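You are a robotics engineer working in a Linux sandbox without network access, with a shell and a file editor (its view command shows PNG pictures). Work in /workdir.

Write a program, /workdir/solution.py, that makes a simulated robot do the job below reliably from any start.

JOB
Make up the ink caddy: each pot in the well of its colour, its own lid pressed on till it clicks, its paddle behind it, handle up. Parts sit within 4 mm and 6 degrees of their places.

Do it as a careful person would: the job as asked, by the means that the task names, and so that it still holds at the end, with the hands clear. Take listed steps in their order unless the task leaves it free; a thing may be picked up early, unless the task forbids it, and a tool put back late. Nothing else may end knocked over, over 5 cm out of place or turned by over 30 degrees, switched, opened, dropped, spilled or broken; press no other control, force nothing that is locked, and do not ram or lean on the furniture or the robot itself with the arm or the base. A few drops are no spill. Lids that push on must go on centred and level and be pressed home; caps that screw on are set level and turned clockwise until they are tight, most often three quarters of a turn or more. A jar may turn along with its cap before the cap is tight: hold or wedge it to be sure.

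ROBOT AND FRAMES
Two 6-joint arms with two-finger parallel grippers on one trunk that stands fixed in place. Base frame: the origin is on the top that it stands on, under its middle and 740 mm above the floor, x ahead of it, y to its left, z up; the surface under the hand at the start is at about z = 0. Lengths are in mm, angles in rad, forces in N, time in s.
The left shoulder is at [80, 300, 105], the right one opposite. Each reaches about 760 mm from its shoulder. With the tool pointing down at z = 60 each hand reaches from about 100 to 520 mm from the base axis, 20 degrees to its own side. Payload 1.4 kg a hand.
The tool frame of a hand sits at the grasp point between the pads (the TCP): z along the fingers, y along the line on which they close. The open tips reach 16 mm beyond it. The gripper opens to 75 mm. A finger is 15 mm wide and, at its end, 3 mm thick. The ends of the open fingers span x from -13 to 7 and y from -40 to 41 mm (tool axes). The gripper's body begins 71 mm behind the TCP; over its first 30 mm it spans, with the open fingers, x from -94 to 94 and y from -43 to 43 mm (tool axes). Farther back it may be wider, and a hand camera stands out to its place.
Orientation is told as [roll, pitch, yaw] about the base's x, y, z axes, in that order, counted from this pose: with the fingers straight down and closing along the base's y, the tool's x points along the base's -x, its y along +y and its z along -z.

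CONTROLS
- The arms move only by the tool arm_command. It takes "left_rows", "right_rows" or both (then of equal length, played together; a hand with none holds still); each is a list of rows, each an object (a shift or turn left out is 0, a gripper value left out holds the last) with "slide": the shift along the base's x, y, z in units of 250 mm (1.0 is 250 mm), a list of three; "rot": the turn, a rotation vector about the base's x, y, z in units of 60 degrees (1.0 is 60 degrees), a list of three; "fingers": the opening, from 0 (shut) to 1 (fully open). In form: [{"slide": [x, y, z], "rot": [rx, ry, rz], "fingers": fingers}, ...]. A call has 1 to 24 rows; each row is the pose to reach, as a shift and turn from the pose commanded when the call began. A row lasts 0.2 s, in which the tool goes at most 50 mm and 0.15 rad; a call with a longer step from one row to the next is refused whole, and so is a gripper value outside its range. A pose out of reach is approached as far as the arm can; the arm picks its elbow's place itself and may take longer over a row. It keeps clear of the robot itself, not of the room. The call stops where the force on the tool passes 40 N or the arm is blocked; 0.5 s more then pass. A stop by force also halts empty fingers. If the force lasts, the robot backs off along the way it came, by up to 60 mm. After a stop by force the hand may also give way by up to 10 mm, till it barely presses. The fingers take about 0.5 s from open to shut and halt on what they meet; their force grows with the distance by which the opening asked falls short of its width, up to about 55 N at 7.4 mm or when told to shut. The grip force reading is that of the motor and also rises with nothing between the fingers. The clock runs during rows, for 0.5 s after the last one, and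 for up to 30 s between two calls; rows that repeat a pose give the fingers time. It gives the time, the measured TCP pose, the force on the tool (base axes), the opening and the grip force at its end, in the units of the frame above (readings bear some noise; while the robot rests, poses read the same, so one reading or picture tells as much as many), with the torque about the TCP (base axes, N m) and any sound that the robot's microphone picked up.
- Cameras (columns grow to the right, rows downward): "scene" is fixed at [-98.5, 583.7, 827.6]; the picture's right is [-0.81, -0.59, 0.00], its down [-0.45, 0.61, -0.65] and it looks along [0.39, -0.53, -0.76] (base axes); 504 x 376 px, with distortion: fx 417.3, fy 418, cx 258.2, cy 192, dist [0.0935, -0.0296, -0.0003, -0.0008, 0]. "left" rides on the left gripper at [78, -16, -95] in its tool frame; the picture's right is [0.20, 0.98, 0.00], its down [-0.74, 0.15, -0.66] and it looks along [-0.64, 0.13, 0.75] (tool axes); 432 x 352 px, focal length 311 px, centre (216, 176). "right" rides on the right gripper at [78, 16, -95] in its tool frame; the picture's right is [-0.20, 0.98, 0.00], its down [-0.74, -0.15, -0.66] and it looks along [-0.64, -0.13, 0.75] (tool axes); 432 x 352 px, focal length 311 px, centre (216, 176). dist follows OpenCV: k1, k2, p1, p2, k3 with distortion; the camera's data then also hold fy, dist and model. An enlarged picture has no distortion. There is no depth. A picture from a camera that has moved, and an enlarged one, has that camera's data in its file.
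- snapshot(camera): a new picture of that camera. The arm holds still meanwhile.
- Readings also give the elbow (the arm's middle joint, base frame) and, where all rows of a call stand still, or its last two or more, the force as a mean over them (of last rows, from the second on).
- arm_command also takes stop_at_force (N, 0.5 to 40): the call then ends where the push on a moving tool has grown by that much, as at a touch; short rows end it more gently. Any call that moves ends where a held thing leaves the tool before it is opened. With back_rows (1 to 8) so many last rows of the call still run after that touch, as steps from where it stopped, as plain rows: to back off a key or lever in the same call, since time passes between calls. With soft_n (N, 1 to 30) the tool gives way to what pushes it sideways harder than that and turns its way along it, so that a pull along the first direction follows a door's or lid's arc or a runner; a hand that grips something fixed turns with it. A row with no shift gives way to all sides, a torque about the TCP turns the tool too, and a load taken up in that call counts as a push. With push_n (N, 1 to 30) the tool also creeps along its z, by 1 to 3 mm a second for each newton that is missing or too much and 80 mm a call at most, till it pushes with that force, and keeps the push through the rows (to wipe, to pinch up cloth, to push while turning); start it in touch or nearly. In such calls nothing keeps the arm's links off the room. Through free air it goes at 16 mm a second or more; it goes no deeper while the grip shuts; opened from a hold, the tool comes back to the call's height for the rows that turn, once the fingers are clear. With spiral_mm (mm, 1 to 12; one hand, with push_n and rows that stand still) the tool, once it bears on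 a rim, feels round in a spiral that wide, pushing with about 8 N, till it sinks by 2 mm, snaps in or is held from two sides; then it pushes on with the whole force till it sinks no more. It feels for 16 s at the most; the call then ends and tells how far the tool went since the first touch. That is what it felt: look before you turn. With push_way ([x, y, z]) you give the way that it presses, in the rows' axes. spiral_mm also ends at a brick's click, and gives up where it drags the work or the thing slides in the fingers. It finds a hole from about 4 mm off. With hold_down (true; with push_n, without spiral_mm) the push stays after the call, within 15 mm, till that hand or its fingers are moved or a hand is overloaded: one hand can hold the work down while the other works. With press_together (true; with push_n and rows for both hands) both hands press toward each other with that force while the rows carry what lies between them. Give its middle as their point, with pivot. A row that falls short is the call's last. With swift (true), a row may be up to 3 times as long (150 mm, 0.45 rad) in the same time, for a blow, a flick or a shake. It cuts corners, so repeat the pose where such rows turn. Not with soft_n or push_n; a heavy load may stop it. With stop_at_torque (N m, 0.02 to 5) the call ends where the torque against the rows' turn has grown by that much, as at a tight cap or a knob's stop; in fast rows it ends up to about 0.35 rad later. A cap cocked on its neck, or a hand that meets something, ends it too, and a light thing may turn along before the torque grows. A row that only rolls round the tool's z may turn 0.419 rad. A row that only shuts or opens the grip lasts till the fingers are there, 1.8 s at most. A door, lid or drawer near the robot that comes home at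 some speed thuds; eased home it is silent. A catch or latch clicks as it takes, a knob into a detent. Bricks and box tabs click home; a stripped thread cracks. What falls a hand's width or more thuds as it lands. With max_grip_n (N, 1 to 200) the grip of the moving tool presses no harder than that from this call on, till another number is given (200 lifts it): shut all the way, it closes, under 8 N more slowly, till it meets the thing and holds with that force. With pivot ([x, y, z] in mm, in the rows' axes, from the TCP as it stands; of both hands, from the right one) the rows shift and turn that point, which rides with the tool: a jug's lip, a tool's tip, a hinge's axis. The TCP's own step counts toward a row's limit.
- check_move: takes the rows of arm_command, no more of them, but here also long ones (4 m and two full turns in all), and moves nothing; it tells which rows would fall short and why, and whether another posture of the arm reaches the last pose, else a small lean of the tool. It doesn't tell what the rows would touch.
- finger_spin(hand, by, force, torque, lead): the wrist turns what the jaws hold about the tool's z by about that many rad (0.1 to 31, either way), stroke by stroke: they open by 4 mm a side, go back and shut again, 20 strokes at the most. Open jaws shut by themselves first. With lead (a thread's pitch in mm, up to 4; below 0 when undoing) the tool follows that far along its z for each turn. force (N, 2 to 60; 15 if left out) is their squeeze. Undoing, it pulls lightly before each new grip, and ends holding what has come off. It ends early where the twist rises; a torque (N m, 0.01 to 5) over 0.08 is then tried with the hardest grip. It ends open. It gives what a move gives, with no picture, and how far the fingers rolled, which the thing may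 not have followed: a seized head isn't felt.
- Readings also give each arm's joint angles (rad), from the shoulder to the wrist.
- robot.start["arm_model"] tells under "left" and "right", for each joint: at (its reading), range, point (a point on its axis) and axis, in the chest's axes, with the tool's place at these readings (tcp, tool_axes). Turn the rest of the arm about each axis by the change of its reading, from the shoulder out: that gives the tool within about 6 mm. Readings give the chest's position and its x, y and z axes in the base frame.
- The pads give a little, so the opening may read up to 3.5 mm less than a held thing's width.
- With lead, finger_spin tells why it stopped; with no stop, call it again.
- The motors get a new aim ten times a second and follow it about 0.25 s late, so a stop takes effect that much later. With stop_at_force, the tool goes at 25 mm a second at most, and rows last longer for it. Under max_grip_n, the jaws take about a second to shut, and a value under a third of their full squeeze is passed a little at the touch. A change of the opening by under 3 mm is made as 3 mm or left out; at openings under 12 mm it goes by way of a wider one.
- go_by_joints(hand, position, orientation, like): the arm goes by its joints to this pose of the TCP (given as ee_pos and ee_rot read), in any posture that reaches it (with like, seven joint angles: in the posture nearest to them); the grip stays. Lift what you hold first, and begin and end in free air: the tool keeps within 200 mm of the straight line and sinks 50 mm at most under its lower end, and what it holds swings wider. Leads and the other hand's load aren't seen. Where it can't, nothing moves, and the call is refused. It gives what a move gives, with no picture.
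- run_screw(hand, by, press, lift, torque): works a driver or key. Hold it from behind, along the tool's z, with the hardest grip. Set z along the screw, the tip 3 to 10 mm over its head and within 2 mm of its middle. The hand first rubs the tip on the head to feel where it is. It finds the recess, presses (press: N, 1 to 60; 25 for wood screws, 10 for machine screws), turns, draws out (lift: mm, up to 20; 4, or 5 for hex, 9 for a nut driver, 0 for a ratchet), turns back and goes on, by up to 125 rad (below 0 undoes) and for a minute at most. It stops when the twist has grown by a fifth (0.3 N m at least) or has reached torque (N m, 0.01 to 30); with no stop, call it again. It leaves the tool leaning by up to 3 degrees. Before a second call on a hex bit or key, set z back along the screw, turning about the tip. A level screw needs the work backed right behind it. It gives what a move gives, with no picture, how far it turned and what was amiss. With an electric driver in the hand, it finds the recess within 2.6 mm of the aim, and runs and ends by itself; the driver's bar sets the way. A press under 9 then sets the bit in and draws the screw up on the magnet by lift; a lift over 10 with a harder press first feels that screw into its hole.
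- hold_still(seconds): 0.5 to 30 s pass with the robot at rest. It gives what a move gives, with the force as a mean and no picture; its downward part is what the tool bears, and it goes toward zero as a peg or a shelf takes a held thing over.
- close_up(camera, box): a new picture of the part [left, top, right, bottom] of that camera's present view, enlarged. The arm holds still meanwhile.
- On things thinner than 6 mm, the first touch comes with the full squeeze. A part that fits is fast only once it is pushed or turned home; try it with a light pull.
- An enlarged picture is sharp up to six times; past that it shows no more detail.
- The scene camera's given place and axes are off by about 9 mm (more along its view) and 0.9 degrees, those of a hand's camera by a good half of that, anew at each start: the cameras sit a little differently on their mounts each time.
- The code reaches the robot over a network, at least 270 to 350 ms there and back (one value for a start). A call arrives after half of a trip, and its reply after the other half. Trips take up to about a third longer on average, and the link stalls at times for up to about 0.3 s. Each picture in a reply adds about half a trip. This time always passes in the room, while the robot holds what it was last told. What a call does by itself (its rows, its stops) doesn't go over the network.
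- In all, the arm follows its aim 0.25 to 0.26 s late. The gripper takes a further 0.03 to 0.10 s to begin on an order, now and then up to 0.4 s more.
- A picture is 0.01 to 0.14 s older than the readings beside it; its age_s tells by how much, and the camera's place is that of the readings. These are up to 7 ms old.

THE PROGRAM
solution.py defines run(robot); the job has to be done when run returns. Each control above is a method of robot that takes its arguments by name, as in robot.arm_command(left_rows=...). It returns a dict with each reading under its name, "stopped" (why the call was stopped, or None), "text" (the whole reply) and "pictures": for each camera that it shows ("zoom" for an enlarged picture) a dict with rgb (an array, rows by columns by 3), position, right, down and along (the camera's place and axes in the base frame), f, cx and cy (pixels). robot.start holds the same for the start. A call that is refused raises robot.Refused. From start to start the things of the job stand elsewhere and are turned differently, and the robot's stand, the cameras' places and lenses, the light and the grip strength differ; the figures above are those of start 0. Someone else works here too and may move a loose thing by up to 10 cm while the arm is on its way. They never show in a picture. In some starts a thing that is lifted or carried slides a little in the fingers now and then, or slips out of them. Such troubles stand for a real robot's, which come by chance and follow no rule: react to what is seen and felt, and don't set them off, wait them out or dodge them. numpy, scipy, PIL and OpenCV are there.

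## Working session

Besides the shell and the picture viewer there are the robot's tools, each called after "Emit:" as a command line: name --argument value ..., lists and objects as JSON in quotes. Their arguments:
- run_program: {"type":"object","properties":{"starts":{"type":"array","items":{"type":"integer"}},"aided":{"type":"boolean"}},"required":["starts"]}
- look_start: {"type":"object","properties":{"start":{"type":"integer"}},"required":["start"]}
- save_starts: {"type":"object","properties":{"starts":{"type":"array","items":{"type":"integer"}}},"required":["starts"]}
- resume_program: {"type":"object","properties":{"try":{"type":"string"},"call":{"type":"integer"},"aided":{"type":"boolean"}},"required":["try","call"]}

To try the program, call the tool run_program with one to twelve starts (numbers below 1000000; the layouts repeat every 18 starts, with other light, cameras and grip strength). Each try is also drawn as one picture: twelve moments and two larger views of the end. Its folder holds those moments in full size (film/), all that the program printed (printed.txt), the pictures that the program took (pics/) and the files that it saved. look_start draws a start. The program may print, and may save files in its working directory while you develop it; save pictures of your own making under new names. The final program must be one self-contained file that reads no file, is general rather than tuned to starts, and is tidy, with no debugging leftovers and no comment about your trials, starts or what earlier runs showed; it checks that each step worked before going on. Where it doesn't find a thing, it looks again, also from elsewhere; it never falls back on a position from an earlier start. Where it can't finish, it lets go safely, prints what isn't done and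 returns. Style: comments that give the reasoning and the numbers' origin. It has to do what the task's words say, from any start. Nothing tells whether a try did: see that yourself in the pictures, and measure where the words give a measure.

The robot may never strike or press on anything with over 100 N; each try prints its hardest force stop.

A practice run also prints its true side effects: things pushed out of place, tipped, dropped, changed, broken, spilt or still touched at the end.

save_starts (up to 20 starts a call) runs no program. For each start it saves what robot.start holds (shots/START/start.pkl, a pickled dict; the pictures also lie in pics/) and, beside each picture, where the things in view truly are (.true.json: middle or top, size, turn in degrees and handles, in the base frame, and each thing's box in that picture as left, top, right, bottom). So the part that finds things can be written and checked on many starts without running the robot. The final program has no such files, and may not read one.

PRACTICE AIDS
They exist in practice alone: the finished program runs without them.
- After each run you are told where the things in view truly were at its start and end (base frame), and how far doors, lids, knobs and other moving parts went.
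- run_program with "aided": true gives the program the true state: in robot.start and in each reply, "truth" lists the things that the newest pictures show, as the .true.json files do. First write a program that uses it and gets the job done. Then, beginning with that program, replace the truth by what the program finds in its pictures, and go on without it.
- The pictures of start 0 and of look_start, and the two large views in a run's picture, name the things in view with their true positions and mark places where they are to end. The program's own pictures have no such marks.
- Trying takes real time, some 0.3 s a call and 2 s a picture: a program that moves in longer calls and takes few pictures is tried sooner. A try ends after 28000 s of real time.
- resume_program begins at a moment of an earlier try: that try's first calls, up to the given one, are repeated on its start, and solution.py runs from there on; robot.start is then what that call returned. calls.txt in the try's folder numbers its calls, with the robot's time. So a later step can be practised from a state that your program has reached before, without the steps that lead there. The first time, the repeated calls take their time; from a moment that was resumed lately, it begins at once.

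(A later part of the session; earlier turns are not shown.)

```bash
cd /workdir; cat src/e_cell.py
```

```text
# ---------------------------------------------------------------- seeing and getting about

CARRY = 80.0     # loads travel this high, over the pots on the board (61) and in the caddy (67)
CLEAR = 14.0     # the room kept on the way; the tool strays by about 6 mm
# How far a thing may seem to be from level and from its height, after calibration.
LEVEL, HEIGHT = 0.007, 1.5
ASKEW = (20, 20, 12, 0.06, 0.06, 0.1)   # how far the caddy may seem off in all six ways before it
# An arm covers its half of the table with looks at these distances and bearings from its foot,
# those straight ahead first. They lie so close because the fingers hide much of each picture.
SWEEP = sorted([(away, turn) for away, step in ((130, 40), (200, 25), (280, 20), (360, 10))
                for turn in range(-80, 81, 5) if turn % step == 0], key=lambda look: abs(look[1]))
BOUNDS = (110, -530), (450, 530)   # the corners of the free table; walls may stand close beyond


class Cell:
    """Both arms and what is known about the things on the table."""

    def __init__(self, robot):
        self.left, self.right = self.arms = Arm(robot, "left"), Arm(robot, "right")
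        self.pots, self.lids, self.paddles = ([kind(colour) for colour in COLOURS]
                                              for kind in (Pot, Lid, Paddle))
        self.parts = self.pots + self.lids + self.paddles
        self.caddy, self.row = Caddy(self.parts), 0.0
        self.toppled = {pot: Toppled(pot.colour) for pot in self.pots}

    def known(self, *besides):
        return [thing for thing in (self.caddy, *self.parts, *self.toppled.values())
                if thing.local is not None and thing not in besides]

    def fit(self, thing, view, guess, spread, reach=4.0, enlarged=()):
        """A fit of the thing to what the other parts leave in sight of it.

        The pots and lids in the caddy hide much of it, so their edges count as its own.
        """
        def supposed(other):
            if other is thing:
                return guess
            return supposed(other.carrier) @ other.local if isinstance(other.carrier, Thing) else other.pose

        def hides(other, member):
            near, far = (norm(apply(supposed(one), one.height / 2 * UP) - view.eye) for one in (other, member))
            return member is self.caddy or other.carrier in self.arms or near < far

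        sources = []
        for member, at in [(thing, 0), *(thing.cargo().values() if thing is self.caddy else ())]:
            screens = [apply(supposed(other), body) for other in self.known(member, self.caddy)
                       if hides(other, member) for body in other.bodies(1.5)]
            play = 0 if member is thing else 1.0
            sources += [Source(one.screened(screens), member.edges, at, play) for one in (view, *enlarged)]
        fit = Fit(sources, guess, spread, reach)
        if thing is self.caddy:
            fit.good = fit.count >= 40 and fit.share > 0.55
        else:
            yaw = yaw_of(fit.pose) if isinstance(thing, Toppled) else bearing(view.eye - fit.pose[:3, 3])
            fit.resemblance = sources[0].view.resemblance(thing, fit.pose[None, :3, 3], np.array([yaw]))[0]
            # Shade and glare spoil the colours; the edges must then fit all the better.
            needed = np.interp(fit.resemblance, (0, 0.1, 0.25, 1), (0.9, 0.7, 0.55, 0.4))
            fit.good = fit.count >= 20 and fit.share > needed
        return fit

    def fit_standing(self, thing, view, guess, floor=None, enlarged=()):
        """A fit of a thing that stands upright on a floor, which is the board or the table if not given."""
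        if isinstance(thing, Toppled):
            # Its colours tell its turn but roughly, and only its neck tells the mouth from the foot.
            guess = max((self.fit(thing, view, guess @ upright(0, turn), (15, 15, 8, LEVEL, LEVEL, 0.3), 7)
                         for turn in rad((0, 20, -20, 180, 200, 160))), key=lambda fit: fit.count).pose
        if floor is None:
            # Its size in the picture tells its height: 7 to 10 mm on a board, up to 5 on the table.
            guess = self.fit(thing, view, guess, (15, 15, 8, LEVEL, LEVEL, 1e-4)).pose
            floor = BOARD * (guess[2, 3] > (5 if thing.floor else 6.5))
        yaw, pitches, turns = yaw_of(guess), [0], (LEVEL, LEVEL, 0.05 if thing.turns else 1e-4)
        if isinstance(thing, Paddle):
            # It stands loosely, and leans to the front or the back by up to 0.07 rad.
            yaw, pitches, turns = self.row_yaw() if floor == BOARD else yaw, (0, 0.06, -0.06), (0.03, 0.05, 0.005)
        guess = upright((*guess[:2, 3], floor), yaw)
        fit = max((self.fit(thing, view, guess @ frame(turn=(0, pitch, 0)), (10, 10, HEIGHT, *turns), 4, enlarged)
                   for pitch in pitches), key=lambda fit: fit.count)
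        fit.floor = floor
        return fit

    def row_yaw(self):
        """The paddles stand edge to edge in a row, which tells their turn better than they do."""
        lips = [apply(paddle.pose, POCKET * UP) for paddle in self.known()
                if isinstance(paddle, Paddle) and not paddle.carrier]
        yaws = [wrap(bearing(one - other) - np.pi / 2, np.pi)
                for one, other in itertools.combinations(lips, 2) if norm(one - other) > 80]
        if len(yaws) > 2 and np.ptp(yaws) < 0.1:
            self.row = np.mean(yaws)
        return self.row

    def search_caddy(self, view):
        """The caddy's best fit anywhere in a view, or None.

        Its edges tell its whole pose, so this works before calibration too, when the table may
        seem 20 mm too high or too low.
        """
        fits = []
        for guess in (guess for z in (0.0, -20.0, 20.0) for guess in view.candidates(self.caddy, z)):
            for reach in (12, 7, 4):
                fit = self.fit(self.caddy, view, guess, ASKEW, reach)
                guess = fit.pose
            if fit.count >= 60 and fit.share > 0.6:
                fits.append(fit)
                if fit.share > 0.8:
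                    break
        return max(fits, key=lambda fit: fit.count, default=None)

    def search(self, thing, view):
        """The best fit of a part that stands on a board or on the table anywhere in a view, or None."""
        others, fits = self.known(thing), []
        free = view.screened([apply(other.pose, body) for other in others if isinstance(other, Pot)
                              for body in other.bodies(1.5)])
        for guess in free.candidates(thing, BOARD):
            fit = self.fit_standing(thing, view, guess, BOARD if isinstance(thing, Paddle) else None)
            middle = apply(fit.pose, [thing.height / 2 * UP])
            if (fit.good and fit.visible > 0.65 and fit.share * fit.resemblance > thing.proof
                    and all(other.distance(middle)[0] > thing.width / 4 for other in others)):
                fits.append(fit)
        return max(fits, key=lambda fit: fit.count, default=None)

    def locate_caddy(self, view, enlarged=()):
        """Brings the caddy's pose up to date, if the view shows it where it was or elsewhere."""
        # From one view to the next it may seem 8 mm off, which a wide search takes up first.
        rough = self.fit(self.caddy, view, self.caddy.pose, (10, 10, HEIGHT, LEVEL, LEVEL, 0.02), 12)
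        fit = max((self.fit_standing(self.caddy, view, guess, 0.0, enlarged)
                   for guess in (self.caddy.pose, rough.pose)), key=lambda fit: fit.count)
        if not fit.good:
            fit = self.search_caddy(view)
            fit = fit and self.fit_standing(self.caddy, view, fit.pose, 0.0, enlarged)
        if fit and fit.good:
            self.caddy.put(fit.pose)
        return fit and fit.good

    def locate(self, thing, view):
        """Brings a part's pose up to date, if the view shows it where it was or elsewhere."""
        count = 0
        if thing.local is not None:
            loose = not thing.carrier and not isinstance(thing, Paddle)
            fit = self.fit_standing(thing, view, thing.pose, None if loose else thing.floor)
            if fit.good:
                thing.put(fit.pose, thing.carrier)
                thing.floor, count = fit.floor, fit.count
                # A middling fit may have caught on the wrong edges, so a search gets its chance.
                if fit.share > 0.75 or thing.carrier:
                    return True
        sunk, thing.sunk = thing.sunk, POCKET if isinstance(thing, Paddle) else -1.0
        fit = self.search(thing, view)
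        if fit and fit.count > count:
            thing.put(fit.pose)
            thing.floor, count = fit.floor, fit.count
        else:
            thing.sunk = sunk
        return count > 0

    def locate_toppled(self, thing, view):
        """Whether a view shows that a pot, which has stood upright, now lies on its side."""
        if thing not in self.toppled or thing.local is None:
            return False
        stood, thing.carrier, thing.local = (thing.carrier, thing.local), None, None
        if not self.locate(self.toppled[thing], view):
            thing.carrier, thing.local = stood
        return thing.local is None

    def refresh(self, view, *besides):
        """Follows up the loose things that should be in full view, as they may have been moved.

        A degree of error in the camera's aim is 6 mm at 360 mm, so farther things are left alone.
        """
        for thing in self.known(self.caddy, *besides):
            corners = view.pixels(apply(thing.pose, np.vstack(thing.bodies())))
            near = norm(thing.pose[:3, 3] - view.eye) < 360
            if near and not thing.carrier and view.sample(view.open, corners[None]).mean() > 0.8:
                self.locate(thing, view)

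    def hunt(self, things, first):
        """Looks for parts, round their last places and then everywhere; gives those not found."""
        def visits():
            for shift in ((0, 0), (-70, 0), (0, 80), (0, -80), (70, 0)):
                for thing in self.known():
                    if thing in things:
                        spot = thing.pose[:2, 3] + shift
                        yield min(self.arms, key=lambda arm: norm(spot - arm.base[:2]) - 200 * (arm is first)), spot
            for arm, (away, turn) in itertools.product((first, self.other(first)), SWEEP):
                yield arm, (arm.base + away * level(rad(turn) * arm.outward))[:2]

        for view in self.views(visits()):
            if any(thing.carrier for thing in things):
                self.locate_caddy(view)
            self.refresh(view, *things)
            things = [thing for thing in things
                      if not self.locate(thing, view) and not self.locate_toppled(thing, view)]
            if not things:
                break
        return things

    def room(self, poses, points, *besides):
        """For each tool pose, how far points that ride on the tool stay from the things."""
        cloud = np.vstack([apply(pose, points) for pose in poses])
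        gaps = [thing.distance(cloud) for thing in self.known(*besides)]
        return np.min(gaps + [np.full(len(cloud), 99.0)], axis=0).reshape(len(poses), -1).min(1)

    def way(self, arm, goal):
        """The corners of the shortest way to a pose that is in reach and clear of all things, or None."""
        points = np.vstack([hand_points(opening) for opening in (arm.width, max(arm.width, arm.opening))])
        if arm.load:
            points = np.vstack([points] + [apply(arm.load.local, body) for body in arm.load.bodies(0, 5)])
        ends = start, goal = arm.aimed_pose, goal
        top, at_ends, best = max(start[2, 3], goal[2, 3]), self.room(ends, points, arm.load), (-np.inf, None)

        def routes():
            if abs(start[2, 3] - goal[2, 3]) < 45:
                yield []
            for rise, pull in sorted(itertools.product((0, 12, 25, 45, 70), (0, 40, 80)), key=sum):
                first, last = (arm.eased(shifted(end, (top + rise - end[2, 3]) * UP - pull * level(yaw_of(end))))
                               for end in ends)
                if first is not None and last is not None:
                    yield [first, last]
                    # A straight way may pass too near to the arm's own foot or overwind its wrist.
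                    middle = arm.true_pose((arm.solve(first) + arm.solve(last)) / 2)
                    yield [first, shifted(middle, (top + rise - middle[2, 3]) * UP), last]

        for route in routes():
            corners = [start, *route, goal]
            poses = [pose for leg in zip(corners, corners[1:]) for pose in between(*leg, 10)]
            # Right over a thing that is taken or put down there is less room than on the way.
            wanted = [min([CLEAR] + [gap - 1 + 0.3 * norm(pose[:2, 3] - end[:2, 3])
                                     for gap, end in zip(at_ends, ends)]) for pose in poses]
            spare = (self.room(poses, points, arm.load) - wanted).min()
            if spare > best[0] and arm.postures(poses[::2]) is not None:
                best = spare, corners
                if spare >= -2:
                    break
        if best[0] < -6:
            return None
        return [corner for last, corner in zip(best[1], best[1][1:]) if len(between(last, corner, 3)) > 1] or [goal]

    def travel(self, arm, *goals):
        """Goes to the first of these poses to which there is a clear way."""
        for goal in goals:
            way = self.way(arm, goal)
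            if way:
                return arm.move(way)
        raise Trouble(f"the {arm.side} hand has no clear way to {goals[-1][:3, 3].round()}")

    def approach(self, arm, pose):
        """Goes to where the camera, which looks ahead, sees what is under a pose."""
        backed = [shifted(pose, up * UP - back * level(yaw_of(pose))) for back, up in ((45, 0), (45, 30), (25, 0))]
        self.travel(arm, *(goal for goal in backed if arm.solve(goal) is not None), pose)

    def other(self, arm):
        return self.right if arm is self.left else self.left

    def park(self, arm):
        place = np.array([210, 380 * arm.outward, 150])
        if norm(arm.pose[:3, 3] - place) > 30:
            self.travel(arm, tool_pose(place, arm.heading_to(place), rad(10)))

    def overlook(self, arm, spot):
        """A pose on high that has a spot of the table where the fingers leave the picture free.

        Near the arm's foot the hand can't stand back from the spot, so it leans back instead.
        """
        spot = np.array([*np.clip(spot, *BOUNDS), 150.0])
        heading = arm.heading_to(spot)
        for back, lean in ((70, 5), (45, 5), (110, 5), (150, 5), (20, -5), (0, -5), (-30, -5)):
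            lean = lean_of(arm.pose) if arm.load else rad(lean)
            pose = arm.eased(tool_pose(spot - back * level(heading), heading, lean))
            if pose is not None:
                return pose
        return None

    def views(self, visits):
        """A view for each of these visits, an arm and a spot, that can be made."""
        for arm, spot in visits:
            self.park(self.other(arm))
            arm.opening = arm.opening if arm.load else FULL_OPENING
            pose = self.overlook(arm, spot)
            way = pose is not None and self.way(arm, pose)
            if way:
                arm.move(way)
                yield arm.view(arm.picture())

    def find_caddy(self, arm):
        """Looks all over the middle of the table for a view of at least three of its labels."""
        spots = itertools.product((90, 0, 180, -90), (330, 255, 180, 405))
        for view in self.views((arm, (x, y * arm.outward)) for y, x in spots):
            fit = self.search_caddy(view)
            if fit:
                return self.caddy.put(upright(fit.pose[:3, 3] * (1, 1, 0), yaw_of(fit.pose)))
        raise Trouble(f"the {arm.side} camera doesn't find the caddy")

    def calibrate(self, arm):
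        """Learns an arm's errors from views of the caddy in which all joints stand differently."""
        for _ in range(3):
            self.find_caddy(arm)
            middle, shots, sightings = self.caddy.pose[:3, 3], [], []
            # From the caddy's middle: back, to the arm's side, up; the turn off the arm's line; lean.
            for back, aside, up, turn, lean in ((60, 80, 150, 0, 5), (40, 50, 140, 40, 5), (80, 0, 115, 40, 25),
                                                (20, 40, 110, 0, 0), (20, -20, 110, 0, 20),
                                                (30, 30, 115, -35, 10), (90, 0, 115, 15, 0)):
                place = middle + (-back, aside * arm.outward, up)
                pose = arm.eased(tool_pose(place, arm.heading_to(place) + arm.outward * rad(turn), rad(lean)))
                if pose is not None:
                    self.travel(arm, pose)
                    shots.append((arm.posture, arm.picture()))
            arm.find_fingers([picture for _, picture in shots[::2]])
            mount = arm.mount
            for posture, picture in shots:
                view = arm.view(picture, arm.true_pose(posture))
                fit = self.fit(self.caddy, view, self.caddy.pose, ASKEW, 7)
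                fit = fit if fit.share > 0.8 else self.search_caddy(view)
                if fit:
                    sightings.append((posture, inv(view.camera) @ fit.pose, fit.doubt))
                    pose, misses = arm.calibrate(sightings, fit.pose, mount)
                    self.caddy.put(pose)
            # The sightings don't agree if the caddy has been moved meanwhile.
            if len(sightings) >= 5 and misses.max() < 2.5:
                return
        raise Trouble(f"the {arm.side} arm's views of the caddy don't agree")

    def rise(self):
        """Lifts the hands over the tops of the paddles, which may stand right under them."""
        for arm in self.arms:
            arm.move([arm.eased(shifted(arm.pose, 30 * UP))])

    def survey(self):
        """Calibrates the arms and finds the parts."""
        self.calibrate(self.left)
        self.hunt(self.pots, self.left)
        seen = self.caddy.pose
        self.calibrate(self.right)
        # Each arm's readings are shifted by up to 15 mm; the caddy ties the right ones to the left.
        gap = seen @ inv(self.caddy.pose)
        if norm(seen[:3, 3] - self.caddy.pose[:3, 3]) < 45 and abs(yaw_of(gap)) < rad(3):
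            self.right.stance, self.right.pose = gap @ self.right.stance, gap @ self.right.pose
            self.caddy.put(seen)
        self.hunt(self.paddles + self.lids, self.right)
```

```bash
cd /workdir; cat src/f_job.py
```

```text
# ---------------------------------------------------------------- the job

GAP = 10.0     # a load is lined up this far over the mouth that it is to enter
STEADY = 480   # farther from its foot than this, an arm lands a millimetre or two off
# Leaning gives reach, and lifts the fingers' base over the paddles. Past 30 degrees the fingers
# hide a paddle's blade from the camera.
LEANS = rad([10, 14, 18, 22, 26, 30, 5, 0])
TURNS = rad(sorted(range(-90, 91, 10), key=abs))   # how the hand may turn on a round thing
AMPLE = 10.0   # more room than this round the hand gains nothing


class Berth:
    """A place for a thing, on a carrier or on the table, that takes in `depth` mm of it."""

    def __init__(self, carrier, place, depth, yaw=np.pi / 2):
        self.carrier, self.local, self.depth = carrier, upright(place, yaw), depth

    @property
    def pose(self):
        return self.carrier.pose @ self.local if self.carrier else self.local

    def take(self, thing):
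        thing.carrier, thing.local = self.carrier, self.local
        thing.floor = self.local[2, 3] + (self.carrier.floor if self.carrier else 0)
        thing.sunk = self.depth if self.depth and not isinstance(thing, Lid) else -1.0


def grip_on(thing, lean):
    """The tool's pose in the frame of the thing that it takes.

    The pads' lowest corner stands 5 mm short of the thing's axis, so that they bear on a line.
    """
    pose = tool_pose((0, 0, 0), 0.0, lean)
    return shifted(pose, (-5, 0, thing.tips) - apply(pose, (7, 0, 16)))


def hold_of(arm):
    """The tool's pose in the frame of its load's berth.

    The tool keeps its lean for as long as that leaves the load within its slant of upright.
    """
    held, slant = inv(arm.load.local), arm.load.slant
    return frame(turn=(0, np.clip(lean_of(held) - lean_of(arm.aimed_pose), -slant, slant), 0)) @ held


class Job(Cell):
    """The steps of the job.

    `origin` is where the last load was taken from, and `felt` how far its foot is from the camera,
    once a touch has told that.
    """

    def __init__(self, robot):
        super().__init__(robot)
        self.failures, self.clicked, self.setbacks = (Trouble, robot.Refused), set(), collections.Counter()
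        self.origin = self.felt = None

    def berth(self, thing):
        caddy = self.caddy
        x = caddy.station(thing.colour)
        if isinstance(thing, Pot):
            return Berth(caddy, (x, caddy.WELL_Y, caddy.DECK - caddy.WELL), caddy.WELL)
        if isinstance(thing, Lid):
            return Berth(self.pots[self.lids.index(thing)], (0, 0, 41), 11.0)
        return Berth(caddy, (x, caddy.SLOT_Y, caddy.RAIL - caddy.SLOT), caddy.SLOT)

    def is_home(self, thing):
        """Whether a part is in its berth, which then holds it to within 2 mm and 4 degrees."""
        berth = self.berth(thing)
        return (thing.carrier is berth.carrier and norm((thing.local - berth.local)[:3, 3]) < 9
                and (thing in self.clicked or not isinstance(thing, Lid)))

    def access(self, arm, thing, pose, grip, heading=None):
        """The best heading (or the given one) to reach a thing at a pose, and the room it leaves.

        Room is what is left to the things round about, and nearness to the arm's own limits is
        counted as lack of room. A rad of turn off the arm's line is worth 3 mm of it.
        """
        place, line = pose[:3, 3], arm.heading_to(pose[:3, 3])
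        own = [part for part in self.known(self.caddy) if norm(part.pose[:2, 3] - place[:2]) < 10]
        points, merit, best = hand_points(thing.width + 16), -np.inf, (None, -np.inf)
        heights = np.linspace(place[2], max(CARRY, place[2] + 35), 5)   # a lid is lined up from that high
        turns = [wrap(yaw_of(pose) - line, np.pi)] if thing.turns else TURNS
        for turn in turns if heading is None else [heading - line]:
            if AMPLE - 3 * abs(turn) <= merit:
                break
            way = [upright((*place[:2], z), line + turn) @ grip for z in heights]
            ends = [arm.solve(tool, spare=-0.05) for tool in way[::4]]
            if all(end is not None for end in ends):
                room = min(np.interp(min(map(arm.leeway, ends)), (-0.05, 0.06, 0.1), (-3, 2, AMPLE)),
                           self.room(way, points, self.caddy, thing, *own).min())
                if room - 3 * abs(turn) > merit:
                    merit, best = room - 3 * abs(turn), (line + turn, room)
        return best

    def lean_for(self, arm, thing, *poses):
        """The best lean with which an arm holds a thing at all these poses, and the least room.

        A rad off the usual lean is worth 10 mm of room, and each go that has failed with it 2 mm.
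        """
        merit, best = -np.inf, (None, -np.inf)
        for lean in LEANS:
            cost = 10 * abs(lean - LEANS[0]) + 2 * self.setbacks[thing, arm, lean]
            if AMPLE - cost > merit:
                rooms = [self.access(arm, thing, pose, grip_on(thing, lean))[1] for pose in poses]
                # The tightest place counts most.
                if np.mean(rooms + [min(rooms)] * 2) - cost > merit:
                    merit, best = np.mean(rooms + [min(rooms)] * 2) - cost, (lean, min(rooms))
        return best

    def relays(self, thing):
        """Places at which one arm can leave a thing for the other: free slots, or the table."""
        if isinstance(thing, Paddle):
            slots = [self.berth(paddle) for paddle in self.paddles]
            return [slot for slot in slots if self.room([slot.pose], [20 * UP], self.caddy, thing)[0] > 15]
        spots = [Berth(None, (x, y, 0), 0.0) for x in (190, 170, 150, 380) for y in (0, -50, 50)]
        return [spot for spot in spots if self.room([spot.pose], [10 * UP], thing)[0] > 70]

    def route(self, thing, berth):
        """The arm that takes the thing next, its lean, and where it puts the thing.

        A plan has one leg, or a leg for each arm if that spares them a long stretch.
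        """
        def effort(plan):
            stretch = max(arm.reach(end.pose) for arm, *ends in plan for end in ends)
            return max(stretch, STEADY), len(plan), stretch

        plans = [[(arm, thing, berth)] for arm in self.arms]
        plans += [[(arm, thing, relay), (self.other(arm), relay, berth)] for relay in self.relays(thing)
                  if norm((relay.pose - thing.pose)[:2, 3]) > 20 for arm in self.arms]
        most, best = -1.0, None
        for plan in sorted(plans, key=effort):
            leans, rooms = zip(*(self.lean_for(arm, thing, start.pose, stop.pose) for arm, start, stop in plan))
            if min(rooms) > most:
                most, best = min(rooms), (plan[0][0], leans[0], plan[0][2])
            if most >= 2:
                break
        if not best:
            raise Trouble(f"the arms can't take the {thing} to its place")
        return best

    def pick(self, arm, thing, lean):
        """Looks at a part from afar and from close by, takes it, and lifts it."""
        self.park(self.other(arm))
        grip, arm.opening = grip_on(thing, lean), thing.width + 18

        def tool(lift=0.0):
            # A paddle leans in its holder, so its handle counts, not its foot.
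            x, y, _ = apply(thing.pose, (thing.tips + 10) * UP)
            return upright((x, y, thing.pose[2, 3] + lift), heading) @ grip

        def stays():
            planned, view = tool(), arm.view(arm.picture())
            if thing.carrier:
                self.locate_caddy(view)
            self.refresh(view, thing)
            if not self.locate(thing, view):
                raise Trouble(f"the {thing} isn't seen where it was")
            # The look may also have shown that a neighbour stands nearer than was thought.
            return (norm(tool()[:3, 3] - planned[:3, 3]) < 12
                    and self.access(arm, thing, thing.pose, grip, heading)[1] > min(room, 4) - 4)

        clear = thing.height - thing.tips + 10
        for _ in range(3):
            heading, room = self.access(arm, thing, thing.pose, grip)
            if room < -2:
                raise Trouble(f"the {arm.side} hand can't get at the {thing}")
            self.approach(arm, tool(CARRY - thing.floor))
            if stays():
                arm.move([tool(max(clear, CARRY - thing.floor)), tool(clear)], 14)
                if stays():
                    break
        else:
            raise Trouble(f"things round the {thing} don't stay in place")
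        if norm(arm.pose[:2, 3] - tool()[:2, 3]) > 2:
            arm.settle(tool(clear), (0, 0, 0), 1.5)
        arm.move([tool()], 8, 2.5)
        # A paddle that is held fast wedges in its holder; held lightly, it gives way to it.
        arm.grip(0.0, 8 if isinstance(thing, Paddle) else 200)
        # The pads give, so the opening reads up to 3.5 mm less than the thing's width.
        if not -5 < arm.width - thing.width < 3:
            arm.grip(thing.width + 18)
            arm.move([tool(clear)], 8)
            raise Trouble(f"the {arm.side} hand has missed the {thing}")
        height = thing.floor - (thing.carrier.floor if thing.carrier else 0)
        self.origin = Berth(thing.carrier, (*thing.local[:2, 3], height), max(0, thing.sunk), yaw_of(thing.local))
        held = inv(shifted(grip, (arm.pose - tool())[2, 3] * UP))
        arm.load, thing.carrier, thing.local, thing.sunk, self.felt = thing, arm, held, -1.0, None
        self.lift(arm)

    def lift(self, arm):
        """Draws the load straight out of its berth and raises it to the height for carrying."""
        arm.resync()
        thing, start = arm.load, arm.aimed_pose
        arm.move([shifted(start, (self.origin.depth + 6) * UP)], 6)
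        if isinstance(thing, Paddle):
            arm.grip(0.0)
            # If the holder has come up with it, wood hides the blade's lower part.
            if not thing.painted(arm.view(arm.picture()), thing.pose, 20):
                arm.move([start], 6)
                self.release(arm, self.origin)
                raise Trouble(f"the {thing} doesn't come out of its holder")
        arm.move([shifted(start, (CARRY - thing.floor) * UP)], 12)

    def sight_load(self, arm, view, enlarged):
        """Measures how the thing sits in the hand. The pads fix its side and roll, little else."""
        def worth(fit):
            # A fit that takes an edge of the slot for a paddle's foot has no paint over that foot.
            return fit.strength * (0.6 if isinstance(thing, Paddle) and not thing.painted(view, fit.pose, 2) else 1)

        thing, pivot = arm.load, frame((arm.load.tips + 8) * UP)
        swing = thing.slant if thing.turns else thing.slant / 2
        best = self.fit(thing, view, thing.pose, (4, 0.7, 4, 0.012, swing, 0.005), 3, enlarged)
        # It may have slid or swung in the fingers; that is believed if it fits clearly better.
        if thing.turns or best.share < 0.85:
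            enough = 1.1 * worth(best)
            for drop, pitch in itertools.product((0, -4, 4, 8, 12), (0, 0.08, -0.08)):
                guess = shifted(thing.pose @ pivot @ frame(turn=(0, pitch, 0)) @ inv(pivot), -drop * UP)
                fit = self.fit(thing, view, guess, (5, 0.7, 5, 0.012, 0.1, 0.005), 4, enlarged)
                if worth(fit) > enough:
                    best, enough = fit, worth(fit)
        if best.share < 0.5 or best.count < 18:
            raise Trouble(f"the {thing} isn't seen in the {arm.side} hand")
        ray = best.pose[:3, 3] - view.eye
        thing.put(shifted(best.pose, ray * (self.felt / norm(ray) - 1)) if self.felt else best.pose, arm)

    def sight(self, arm, berth):
        """Measures the load and its berth in the same picture; tells whether the berth is seen."""
        thing, view, enlarged = arm.load, arm.view(arm.picture()), []
        if isinstance(thing, Paddle):
            # Only its width tells how far off the blade is, and that takes an enlarged picture.
            enlarged = [arm.view(arm.picture(apply(thing.pose, [-12 * UP, 50 * UP])))]
        self.sight_load(arm, view, enlarged)
        if berth.carrier and not self.locate_caddy(view, enlarged):
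            return False
        if isinstance(berth.carrier, Pot):
            # The lid hides most of its pot, which has less than a millimetre of play in the well.
            pot, middle = berth.carrier, self.berth(berth.carrier).pose
            fit = self.fit(pot, view, middle, (0.8, 0.8, 0.2, 0.003, 0.003, 1e-4), 2)
            pot.put(fit.pose if fit.share > 0.6 else middle, self.caddy)
        return True

    def place(self, arm, berth):
        """Carries the load to a berth, lines it up by sight, puts it in and lets go."""
        thing = arm.load

        def tool(lift, nudge=0.0):
            return upright(berth.pose[:3, 3] + lift * UP + nudge * level(heading), heading) @ hold_of(arm)

        # A picture tells least about the way along the line of sight, so further goes shift that way.
        hover, nudges = berth.depth + GAP, [0, 0, 1.5, -1.5]
        for _ in range(6):
            heading, room = self.access(arm, thing, berth.pose, hold_of(arm))
            if room < -4:
                raise Trouble(f"the {arm.side} hand can't reach the place for the {thing}")
            planned, high = berth.pose[:3, 3], CARRY - berth.pose[2, 3]
            self.approach(arm, tool(high))
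            if not self.sight(arm, berth):
                self.find_caddy(arm)
                continue
            if norm(berth.pose[:3, 3] - planned) > 12:
                continue
            if thing.turns:
                heading += wrap(yaw_of(berth.pose) - heading, np.pi)
            arm.move([tool(high), tool(hover + 12)], 12)
            for _ in range(4):
                arm.settle(tool(hover, nudges[0]), thing.local[:3, 3], 0.6)
                seen = self.sight(arm, berth)
                miss = norm((arm.pose - tool(hover, nudges[0]))[:2] @ thing.local[:, 3])
                if not seen or miss > 12 or miss < 0.8 and tilt_of(thing.pose) < thing.slant + rad(1):
                    break
            if seen and miss < 2:
                if self.insert(arm, berth):
                    return self.release(arm, berth)
                nudges.append(nudges.pop(0))
            arm.move([shifted(arm.aimed_pose, (CARRY - apply(arm.aimed_pose, thing.local[:3, 3])[2]) * UP)], 8)
        raise Trouble(f"the {thing} doesn't go into its place")

    def insert(self, arm, berth):
        """Lowers the lined-up load straight into its berth; tells whether it has gone home.

        The arm is soft, about 0.55 N for each mm that it is held up, and that sets the force.
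        """
        thing, start, height = arm.load, arm.aimed_pose, (arm.load.pose - berth.pose)[2, 3]
        arm.clicked = False

        def lower(depth, step):
            arm.glide([shifted(start, -(height + depth) * UP)], step)
            return (thing.pose - berth.pose)[2, 3]

        if berth.depth and lower(10 - 0.6 * berth.depth, 3) > 0.6 * berth.depth and not arm.clicked:
            print(f"the {thing} has met the rim of its place")
            if thing.turns:
                # Its foot is where the camera's ray meets the rim, or the chamfer just under that.
                eye, rim = apply(arm.pose, arm.mount[:3, 3]), berth.pose[2, 3] + berth.depth - 0.5
                self.felt = norm(eye - thing.pose[:3, 3]) * (eye[2] - rim) / (eye[2] - thing.pose[2, 3])
            return False
        if not isinstance(berth.carrier, Pot):
            return lower(3, 3) < 4 or lower(12, 3) < 4
        # A lid clicks at about 12 N; 49 mm give a good twice that.
        for depth in range(13, 50, 4):
            if not arm.clicked:
                lower(depth, 1.5)
        if arm.clicked:
            self.clicked.add(thing)
        return arm.clicked

    def release(self, arm, berth):
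        thing, held, arm.load = arm.load, arm.pose, None
        berth.take(thing)
        arm.play([arm.posture] * 2)   # so that the hand doesn't drop as it opens
        arm.grip(thing.width + 10)
        arm.move([shifted(held, (thing.height - thing.tips + 12) * UP)], 8)

    def let_go(self):
        """Puts a load back where it was taken, or at a relay; failing that, down where the hand is."""
        for arm in filter(lambda arm: arm.load, self.arms):
            # The holders on the board aren't measured, so a paddle can't find its way back into one.
            for berth in ([] if arm.load.turns else [self.origin]) + self.relays(arm.load):
                if arm.load in self.parts:
                    self.attempt(self.place, arm, berth)
            if arm.load:
                self.attempt(arm.glide, [shifted(arm.aimed_pose, -arm.load.pose[2, 3] * UP)], 3, stop_at_force=8)
            if arm.load:
                self.attempt(self.release, arm, Berth(None, arm.load.pose[:3, 3], 0.0))

    def attempt(self, step, *args, **options):
        """Does a step; tells whether it has worked, and prints why not."""
        try:
            step(*args, **options)
        except self.failures as failure:
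            print(failure)
            return False
        return True

    def carry(self, thing, arm, lean, stop):
        try:
            self.pick(arm, thing, lean)
            self.place(arm, stop)
        except Slip:
            # Over a berth it has most likely dropped into that; the next look will tell.
            for berth in (self.origin, stop):
                if norm((thing.pose - berth.pose)[:2, 3]) < 10:
                    berth.take(thing)
            raise

    def stand_up(self, arm, pot):
        """Takes a toppled pot to a free spot and tips it up there, or first lays it there to suit.

        The hand clears the table from 20 degrees of lean back to 48 forward. That leaves the pot
        22 degrees from upright, and from up to 38 it rights itself. Its mouth has to point ahead.
        """
        lying = self.toppled[pot]
        ahead = level(yaw_of(lying.pose)) @ level(arm.heading_to(lying.pose[:3, 3])) > 0
        tipping = ahead and self.access(arm, lying, lying.pose, grip_on(lying, rad(-20)))[1] > 2
        lean = rad(-20) if tipping else self.lean_for(arm, lying, lying.pose)[0] or 0.0
        held, goals = inv(grip_on(lying, lean)), []
        # The pot needs 20 mm to rock in, and the hand room to take it again.
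        points = np.vstack([hand_points(FULL_OPENING), apply(held, lying.bodies(20)[0])])
        # Leaning back takes a turn of 60 degrees or more off the arm's line, so the pot is laid like
        # that. The wrist turns by up to 118, and 105 bring a mouth that points back round to 75.
        turns = (0, -25, 25, -45) if tipping else (65, -65) if ahead else (105, -105)
        for x, y, turn in itertools.product((200, 180, 160), (90, 50, 120), turns):
            spot = np.array([x, y * arm.outward, 0])
            goal = tool_pose(spot, arm.heading_to(spot) + rad(turn), rad(48) if tipping else lean)
            goal[2, 3] -= apply(goal @ held, lying.bodies()[0])[:, 2].min()
            posture = arm.solve(goal)
            if posture is not None and arm.solve(shifted(goal, CARRY * UP)) is not None:
                goals.append((min(25, 125 * arm.leeway(posture), self.room([goal], points, lying)[0]), goal))
        room, goal = max(goals, key=lambda goal: goal[0], default=(0, None))
        if room < 5:
            raise Trouble(f"there is no room to set the {pot} upright")
        self.pick(arm, lying, lean)
        self.travel(arm, shifted(goal, CARRY * UP))
        arm.move([shifted(goal, 10 * UP)], 10)
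        arm.glide([goal], 3)
        self.release(arm, Berth(None, (*goal[:2, 3], 0), 0.0))

    def check(self, things, arm):
        """Looks where parts are. Those that are home sit more exactly than a picture tells."""
        for thing in self.hunt(things, arm):
            print(f"the {thing} isn't found")
            thing.carrier = thing.local = None
        for thing in filter(self.is_home, things):
            self.berth(thing).take(thing)

    def bring(self, thing):
        """Takes a part to its place. After each go, good or bad, a look tells where it is."""
        for _ in range(8):
            lying = self.toppled.get(thing)
            if lying in self.known():
                arm = min(self.arms, key=lambda arm: arm.reach(lying.pose))
                self.attempt(self.stand_up, arm, thing)
                self.let_go()
                thing.put(lying.pose)
                thing.floor, lying.local = lying.floor, None
            elif thing.local is None or self.is_home(thing):
                return
            else:
                arm, lean, stop = self.route(thing, self.berth(thing))
                if not self.attempt(self.carry, thing, arm, lean, stop):
                    self.setbacks[thing, arm, lean] += 1
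                    self.let_go()
            self.check([thing], arm)

    def work(self):
        """Pots, then lids, then paddles, as on the leaflet; then a look at the whole.

        The farthest places come first: their parts may need a halt on the way, in a free slot.
        """
        for things, arm in ((self.pots, self.left), (self.lids, self.right), (self.paddles, self.right)):
            pairs = sorted(zip(things, self.pots), key=lambda pair: -arm.reach(self.berth(pair[1]).pose))
            for thing, pot in pairs:
                if things is not self.lids or self.is_home(pot):
                    self.attempt(self.bring, thing)
        bare = [pot for pot, lid in zip(self.pots, self.lids) if lid.carrier is not pot]
        self.check(bare + self.lids + self.paddles, self.right)

    def undone(self):
        return [thing for thing in self.parts if not self.is_home(thing)]


def run(robot):
    job = Job(robot)
    if job.attempt(job.rise) and any(job.attempt(job.survey) for _ in range(2)):
        for _ in range(2):
            if job.undone():
                job.attempt(job.work)
    job.let_go()
    for arm in job.arms:
        job.attempt(job.park, arm)
    undone = ", ".join(map(str, job.undone()))
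    print(f"not done: {undone}" if undone else "the caddy is made up")
```

```bash
cd /workdir; cat dev_log.py dev6.py off.py summ.py raw.py; ls runs/034_start77 runs/034_start77/views | head -40; cat runs/034_start77/log.txt | cut -c1-200 | head -60
```

```text
import pickle,time,os,traceback,sys
OUT=open('log.txt','w',buffering=1)
def print(*a): OUT.write(' '.join(map(str,a))+'\n')
from PIL import Image
np.set_printoptions(suppress=True,precision=1,linewidth=200)
CAP=1200
class Spy:
    def __init__(s,robot): s.r=robot;s.start=robot.start;s.Refused=robot.Refused;s.n=0;s.keys=None;s.loud=False
    def __getattr__(s,name):
        def call(**k):
            if s.n>=CAP: raise SystemError('call cap')
            r=getattr(s.r,name)(**k);s.n+=1;s.last=r
            if name=='arm_command':
                s.keys=s.keys or set(r)
                extra={x:r[x] for x in r if x not in s.keys and 'allow a turn' not in x and 'mean force' not in x}
                side='left' if 'left_rows' in k else 'right'
                if r['stopped'] or extra: print(f'  #{s.n} stopped',r['stopped'],extra)
                if s.loud: print(f'  #{s.n}',side,'pos',np.array(r[side+'_ee_pos']),'F',np.array(r[side+'_wrist_force']),'w',r[side+'_gripper_width'],r[side+'_gripper_force'])
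                odd=[l for l in r['text'].split('\n') if not l.startswith(('left_','right_','t:','chest')) and 'allow a turn' not in l]
                if odd and s.odd!=odd: print(f'  #{s.n} text',odd)
                s.odd=odd
            return r
        return call
    odd=None
SPY=[None];SHOTS=[];FITS=[]
def pose_txt(P): return f"{P[:3,3]} tilt {np.degrees(turn_of(inv(upright(0,yaw_of(P)))@P))[:2]} yaw {np.degrees(yaw_of(P)):.1f}"
def spy_on(cls,name,after):
    old=getattr(cls,name)
    def new(self,*a,**k):
        out=old(self,*a,**k);after(self,out,*a);return out
    setattr(cls,name,new)
def _fit(self,fit,thing,view,*a):
    self.lastfit=fit;RECENT.append(fit);del RECENT[:-20]
    if not SHOTS or SHOTS[-1][0] is not view.rgb: flush();SHOTS.append([view.rgb,view,{},SPY[0].n])
    old=SHOTS[-1][2].get(str(thing))
    if fit.good or not old or not old[0].good: SHOTS[-1][2][str(thing)]=(fit,thing.edges(apply(inv(fit.pose),view.eye))[0])
def flush():
    while SHOTS:
        rgb,view,fits,n=SHOTS.pop();im=cv2.resize((255*rgb**.8*(.7+.3*view.open[...,None])).astype('uint8'),None,fx=2,fy=2,interpolation=cv2.INTER_CUBIC)
        for name,(fit,pts) in fits.items():
            for u in view.pixels(apply(fit.pose,pts))*2: cv2.circle(im,tuple(np.clip(u,-9,9999).astype(int)),1,(0,255,0) if fit.good else (255,0,255),-1)
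        cv2.putText(im,str(n),(5,22),0,.8,(255,255,0),2);os.makedirs('ov',exist_ok=True);Image.fromarray(im).save(f'ov/{n:03d}.jpg',quality=85)
def ftxt(f): return f"[{f.count} {f.share:.2f} r{getattr(f,'resemblance',1):.2f} v{f.visible:.2f}]"
spy_on(Cell,'fit',_fit)
spy_on(Arm,'calibrate',lambda s,o,*a:MISS.append(o[1]))
MISS=[];RECENT=[]
spy_on(Cell,'calibrate',lambda s,m,a:print('calib',a.side,MISS[-1],np.degrees(a.offsets),a.mount[:3,3],'z',a.stance[2,3].round(1),pose_txt(s.caddy.pose),'#',SPY[0].n))
spy_on(Cell,'hunt',lambda s,left,things,a:print('hunt #',SPY[0].n,'missing',[str(t) for t in left],[f'{t} {t.pose[:3,3]} {t.floor:.0f}' for t in things if t.local is not None]))
spy_on(Job,'route',lambda s,o,t,b:print(f'== {t} #{SPY[0].n}',o[0].side,round(np.degrees(o[1])),'direct' if o[2] is b else 'RELAY',o[2].pose[:3,3]))
def _load(s,o,a,v,e):
    o=min(RECENT[::-1],key=lambda f:norm(turn_of(inv(f.pose)@a.load.pose)))
    SHOTS[-1][2][str(a.load)]=(o,a.load.edges(apply(inv(o.pose),v.eye))[0]);o.good=True
    print(f'  load #{SPY[0].n}',ftxt(o),'in hand',a.load.local[:3,3],pose_txt(a.load.pose))
spy_on(Job,'sight_load',_load)
spy_on(Cell,'locate_caddy',lambda s,o,v,*e:print(f'  caddy',o,ftxt(s.lastfit),pose_txt(s.caddy.pose)))
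spy_on(Job,'sight',lambda s,o,a,b:print(f'  miss',(a.load.pose-b.pose)[:3,3],ftxt(s.lastfit) if isinstance(b.carrier,Pot) else ''))
spy_on(Job,'insert',lambda s,o,a,b:print(f'  insert #{SPY[0].n}',o,(a.load.pose-b.pose)[:3,3],'aim',(a.aimed_pose-a.pose)[:3,3],'F',np.array(SPY[0].last[a.side+'_wrist_force'])))
spy_on(Cell,'locate',lambda s,o,t,v:(t.carrier or not o) and t.local is not None and print(f'  locate #{SPY[0].n}',t,o,ftxt(s.lastfit),(t.pose-s.berth(t).pose)[:3,3] if t.carrier else ''))
spy_on(Cell,'locate',lambda s,o,t,v:o and isinstance(t,Toppled) and print(f'  toppled #{SPY[0].n}',t,pose_txt(t.pose),t.floor,ftxt(s.lastfit)))
spy_on(Arm,'grip',lambda s,o,w,*q:print(f'  grip #{SPY[0].n}',w,'->',s.width,o[s.side+'_gripper_force'],'at',s.pose[:3,3]))
_move=Arm.move
def move(s,corners,*a):
    try: return _move(s,corners,*a)
    except Trouble as e:
        print(f'  held #{SPY[0].n}',(s.pose-corners[-1])[:3,3],'F',np.array(SPY[0].last.get(s.side+'_wrist_force',0)),'lean',np.degrees(lean_of(s.pose)).round(),'yaw',np.degrees(yaw_of(s.pose)).round());raise
Arm.move=move
spy_on(Arm,'settle',lambda s,o,g,p,t:print(f'  settle #{SPY[0].n}',apply(s.pose,p)-apply(g,p)))
def save(job,name):
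    robots=[a.robot for a in job.arms]
    for a in job.arms: a.robot=None
    job.robot=None;job.lastfit=None
    pickle.dump(state(job),open(name,'wb'))
    for a,r in zip(job.arms,robots): a.robot=r
    job.robot=robots[0]
def state(job):
    th=[job.caddy]+job.parts+list(job.toppled.values());ref=lambda x:None if x is None else ('a',job.arms.index(x)) if x in job.arms else ('t',th.index(x))
    return dict(n=SPY[0].n,things=[{**t.__dict__,'carrier':ref(t.carrier),'parts':None,'berth':None} for t in th],arms=[{**a.__dict__,'load':ref(a.load)} for a in job.arms])
def restore(robot,name):
    S=pickle.load(open(name,'rb'));now=robot.start;robot.start=pickle.load(open(os.path.dirname(name)+'/start.pkl','rb'));job=Job(robot);robot.n=S['n']
    th=[job.caddy]+job.parts+list(job.toppled.values());ref=lambda x:x and (job.arms if x[0]=='a' else th)[x[1]]
    for t,d in zip(th,S['things']): t.__dict__.update(d);t.carrier=ref(d['carrier'])
    for a,d in zip(job.arms,S['arms']): a.__dict__.update(d);a.load=ref(d['load']);a.robot=robot
    return job
def begin(robot,resume=None):
    SPY[0]=robot=Spy(robot)
    JOB[0]=job=restore(robot,resume) if resume else Job(robot)
    pickle.dump(robot.start,open('start.pkl','wb'))
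    return job
def mark(job): save(job,f'at{SPY[0].n}.pkl')
JOB=[None]
def _pic(arm,pic,*a):
    os.makedirs('views',exist_ok=True)
    S=state(JOB[0]);S['arms']=[{**d,'robot':None} for d in S['arms']]
    pickle.dump(dict(S,pic=pic,side=arm.side,truth=SPY[0].last.get('truth')),open(f'views/{SPY[0].n:03d}.pkl','wb'))
spy_on(Arm,'picture',_pic)

_run=run
_Job=Job
def run(robot):
    global Job
    job=begin(robot);Job=lambda r:job
    try: _run(SPY[0])
    except BaseException: traceback.print_exc(file=OUT)
    print('END',SPY[0].n);flush()
"""offline: load a saved view with the job state"""
import os,sys
os.makedirs('/tmp/off',exist_ok=True);HERE=os.getcwd();os.chdir('/tmp/off')
exec(open('/workdir/core.py').read()+open('/workdir/dev_log.py').read());os.chdir(HERE)
import builtins;print=builtins.print
class R:
    Refused=Exception
def load(run,n):
    r=R();r.start=None;SPY[0]=s=Spy(r);s.start=None
    S=pickle.load(open(f'/workdir/runs/{run}/views/{n:03d}.pkl','rb'))
    s.start=pickle.load(open(f'/workdir/runs/{run}/start.pkl','rb'));job=Job(s);s.n=n
    th=[job.caddy]+job.parts+list(job.toppled.values());ref=lambda x:x and (job.arms if x[0]=='a' else th)[x[1]]
    for t,d in zip(th,S['things']): t.__dict__.update({k:v for k,v in d.items() if k not in ('parts','berth')});t.carrier=ref(d['carrier'])
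    for a,d in zip(job.arms,S['arms']): a.__dict__.update(d);a.load=ref(d['load']);a.robot=s
    arm=getattr(job,S['side']);JOB[0]=job
    return job,arm,arm.view(S['pic'])
import sys,re,glob
for run in sys.argv[1:]:
  for d in sorted(glob.glob('runs/'+run)):
    L=open(d+'/log.txt').read().split('\n');print('##',d[5:]);seg=[]
    for l in L:
        if l.startswith('=='): seg.append([l])
        elif seg: seg[-1].append(l)
    last=None
    for s in seg:
        h=s[0].split();ins=[re.sub(r'\s+',' ',l.split('aim')[0][10:]) for l in s if l.startswith('  insert')]
        odd=[re.sub(r'the |\[.*?\]','',l)[:60] for l in s[1:] if l and not l.startswith((' ','hunt'))]+[l[:90] for l in s if 'stopped' in l and "'snap'" not in l or l.startswith('hunt') and 'missing []' not in l]
        line=f"{h[1]} {h[2]} {h[3]} {h[4][0]}{h[5]}{'*' if h[6]=='RELAY' else ''} s{sum(l.startswith('  miss') for l in s)} {' '.join(ins)} {'; '.join(dict.fromkeys(odd))}"
        key=re.sub(r'#\d+','',line)
        if key!=last: print(line[:230])
        last=key
import sys,pickle,numpy as np,cv2
from PIL import Image
# raw.py out cols scale run:n ...
out,cols,scale=sys.argv[1],int(sys.argv[2]),float(sys.argv[3]);ims=[]
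for a in sys.argv[4:]:
    run,n=a.split(':');run=run if 'start' in run else run.replace('_','_start')
    im=pickle.load(open(f'runs/{run}/views/{int(n):03d}.pkl','rb'))['pic']['rgb'].astype('uint8')
    im=cv2.resize(im,(int(432*scale),int(352*scale)),interpolation=cv2.INTER_CUBIC);cv2.putText(im,a,(4,im.shape[0]-6),0,.5,(255,255,0),1);ims.append(im)
while len(ims)%cols: ims.append(0*ims[0])
Image.fromarray(np.vstack([np.hstack(ims[i:i+cols]) for i in range(0,len(ims),cols)])).save(out)
runs/034_start77:
calls.txt
film
film.png
log.txt
ov
pics
printed.txt
solution.py
start.pkl
views

runs/034_start77/views:
005.pkl
007.pkl
009.pkl
011.pkl
013.pkl
015.pkl
017.pkl
019.pkl
021.pkl
023.pkl
025.pkl
027.pkl
029.pkl
031.pkl
033.pkl
035.pkl
037.pkl
039.pkl
041.pkl
043.pkl
045.pkl
047.pkl
049.pkl
051.pkl
the left camera doesn't show its fingers clearly
the left camera doesn't show its fingers clearly
not done: blue pot, yellow pot, red pot, white pot, black pot, blue lid, yellow lid, red lid, white lid, black lid, blue paddle, yellow paddle, red paddle, white paddle, black paddle
END 52
```

```bash
cd /workdir; python3 raw.py pics/m.png 4 0.9 034_77:5 034_77:7 034_77:9 034_77:11 034_77:13 034_77:15 034_77:17 034_77:19 034_77:21 034_77:23 034_77:25 034_77:27
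```

```text
(no output)
```

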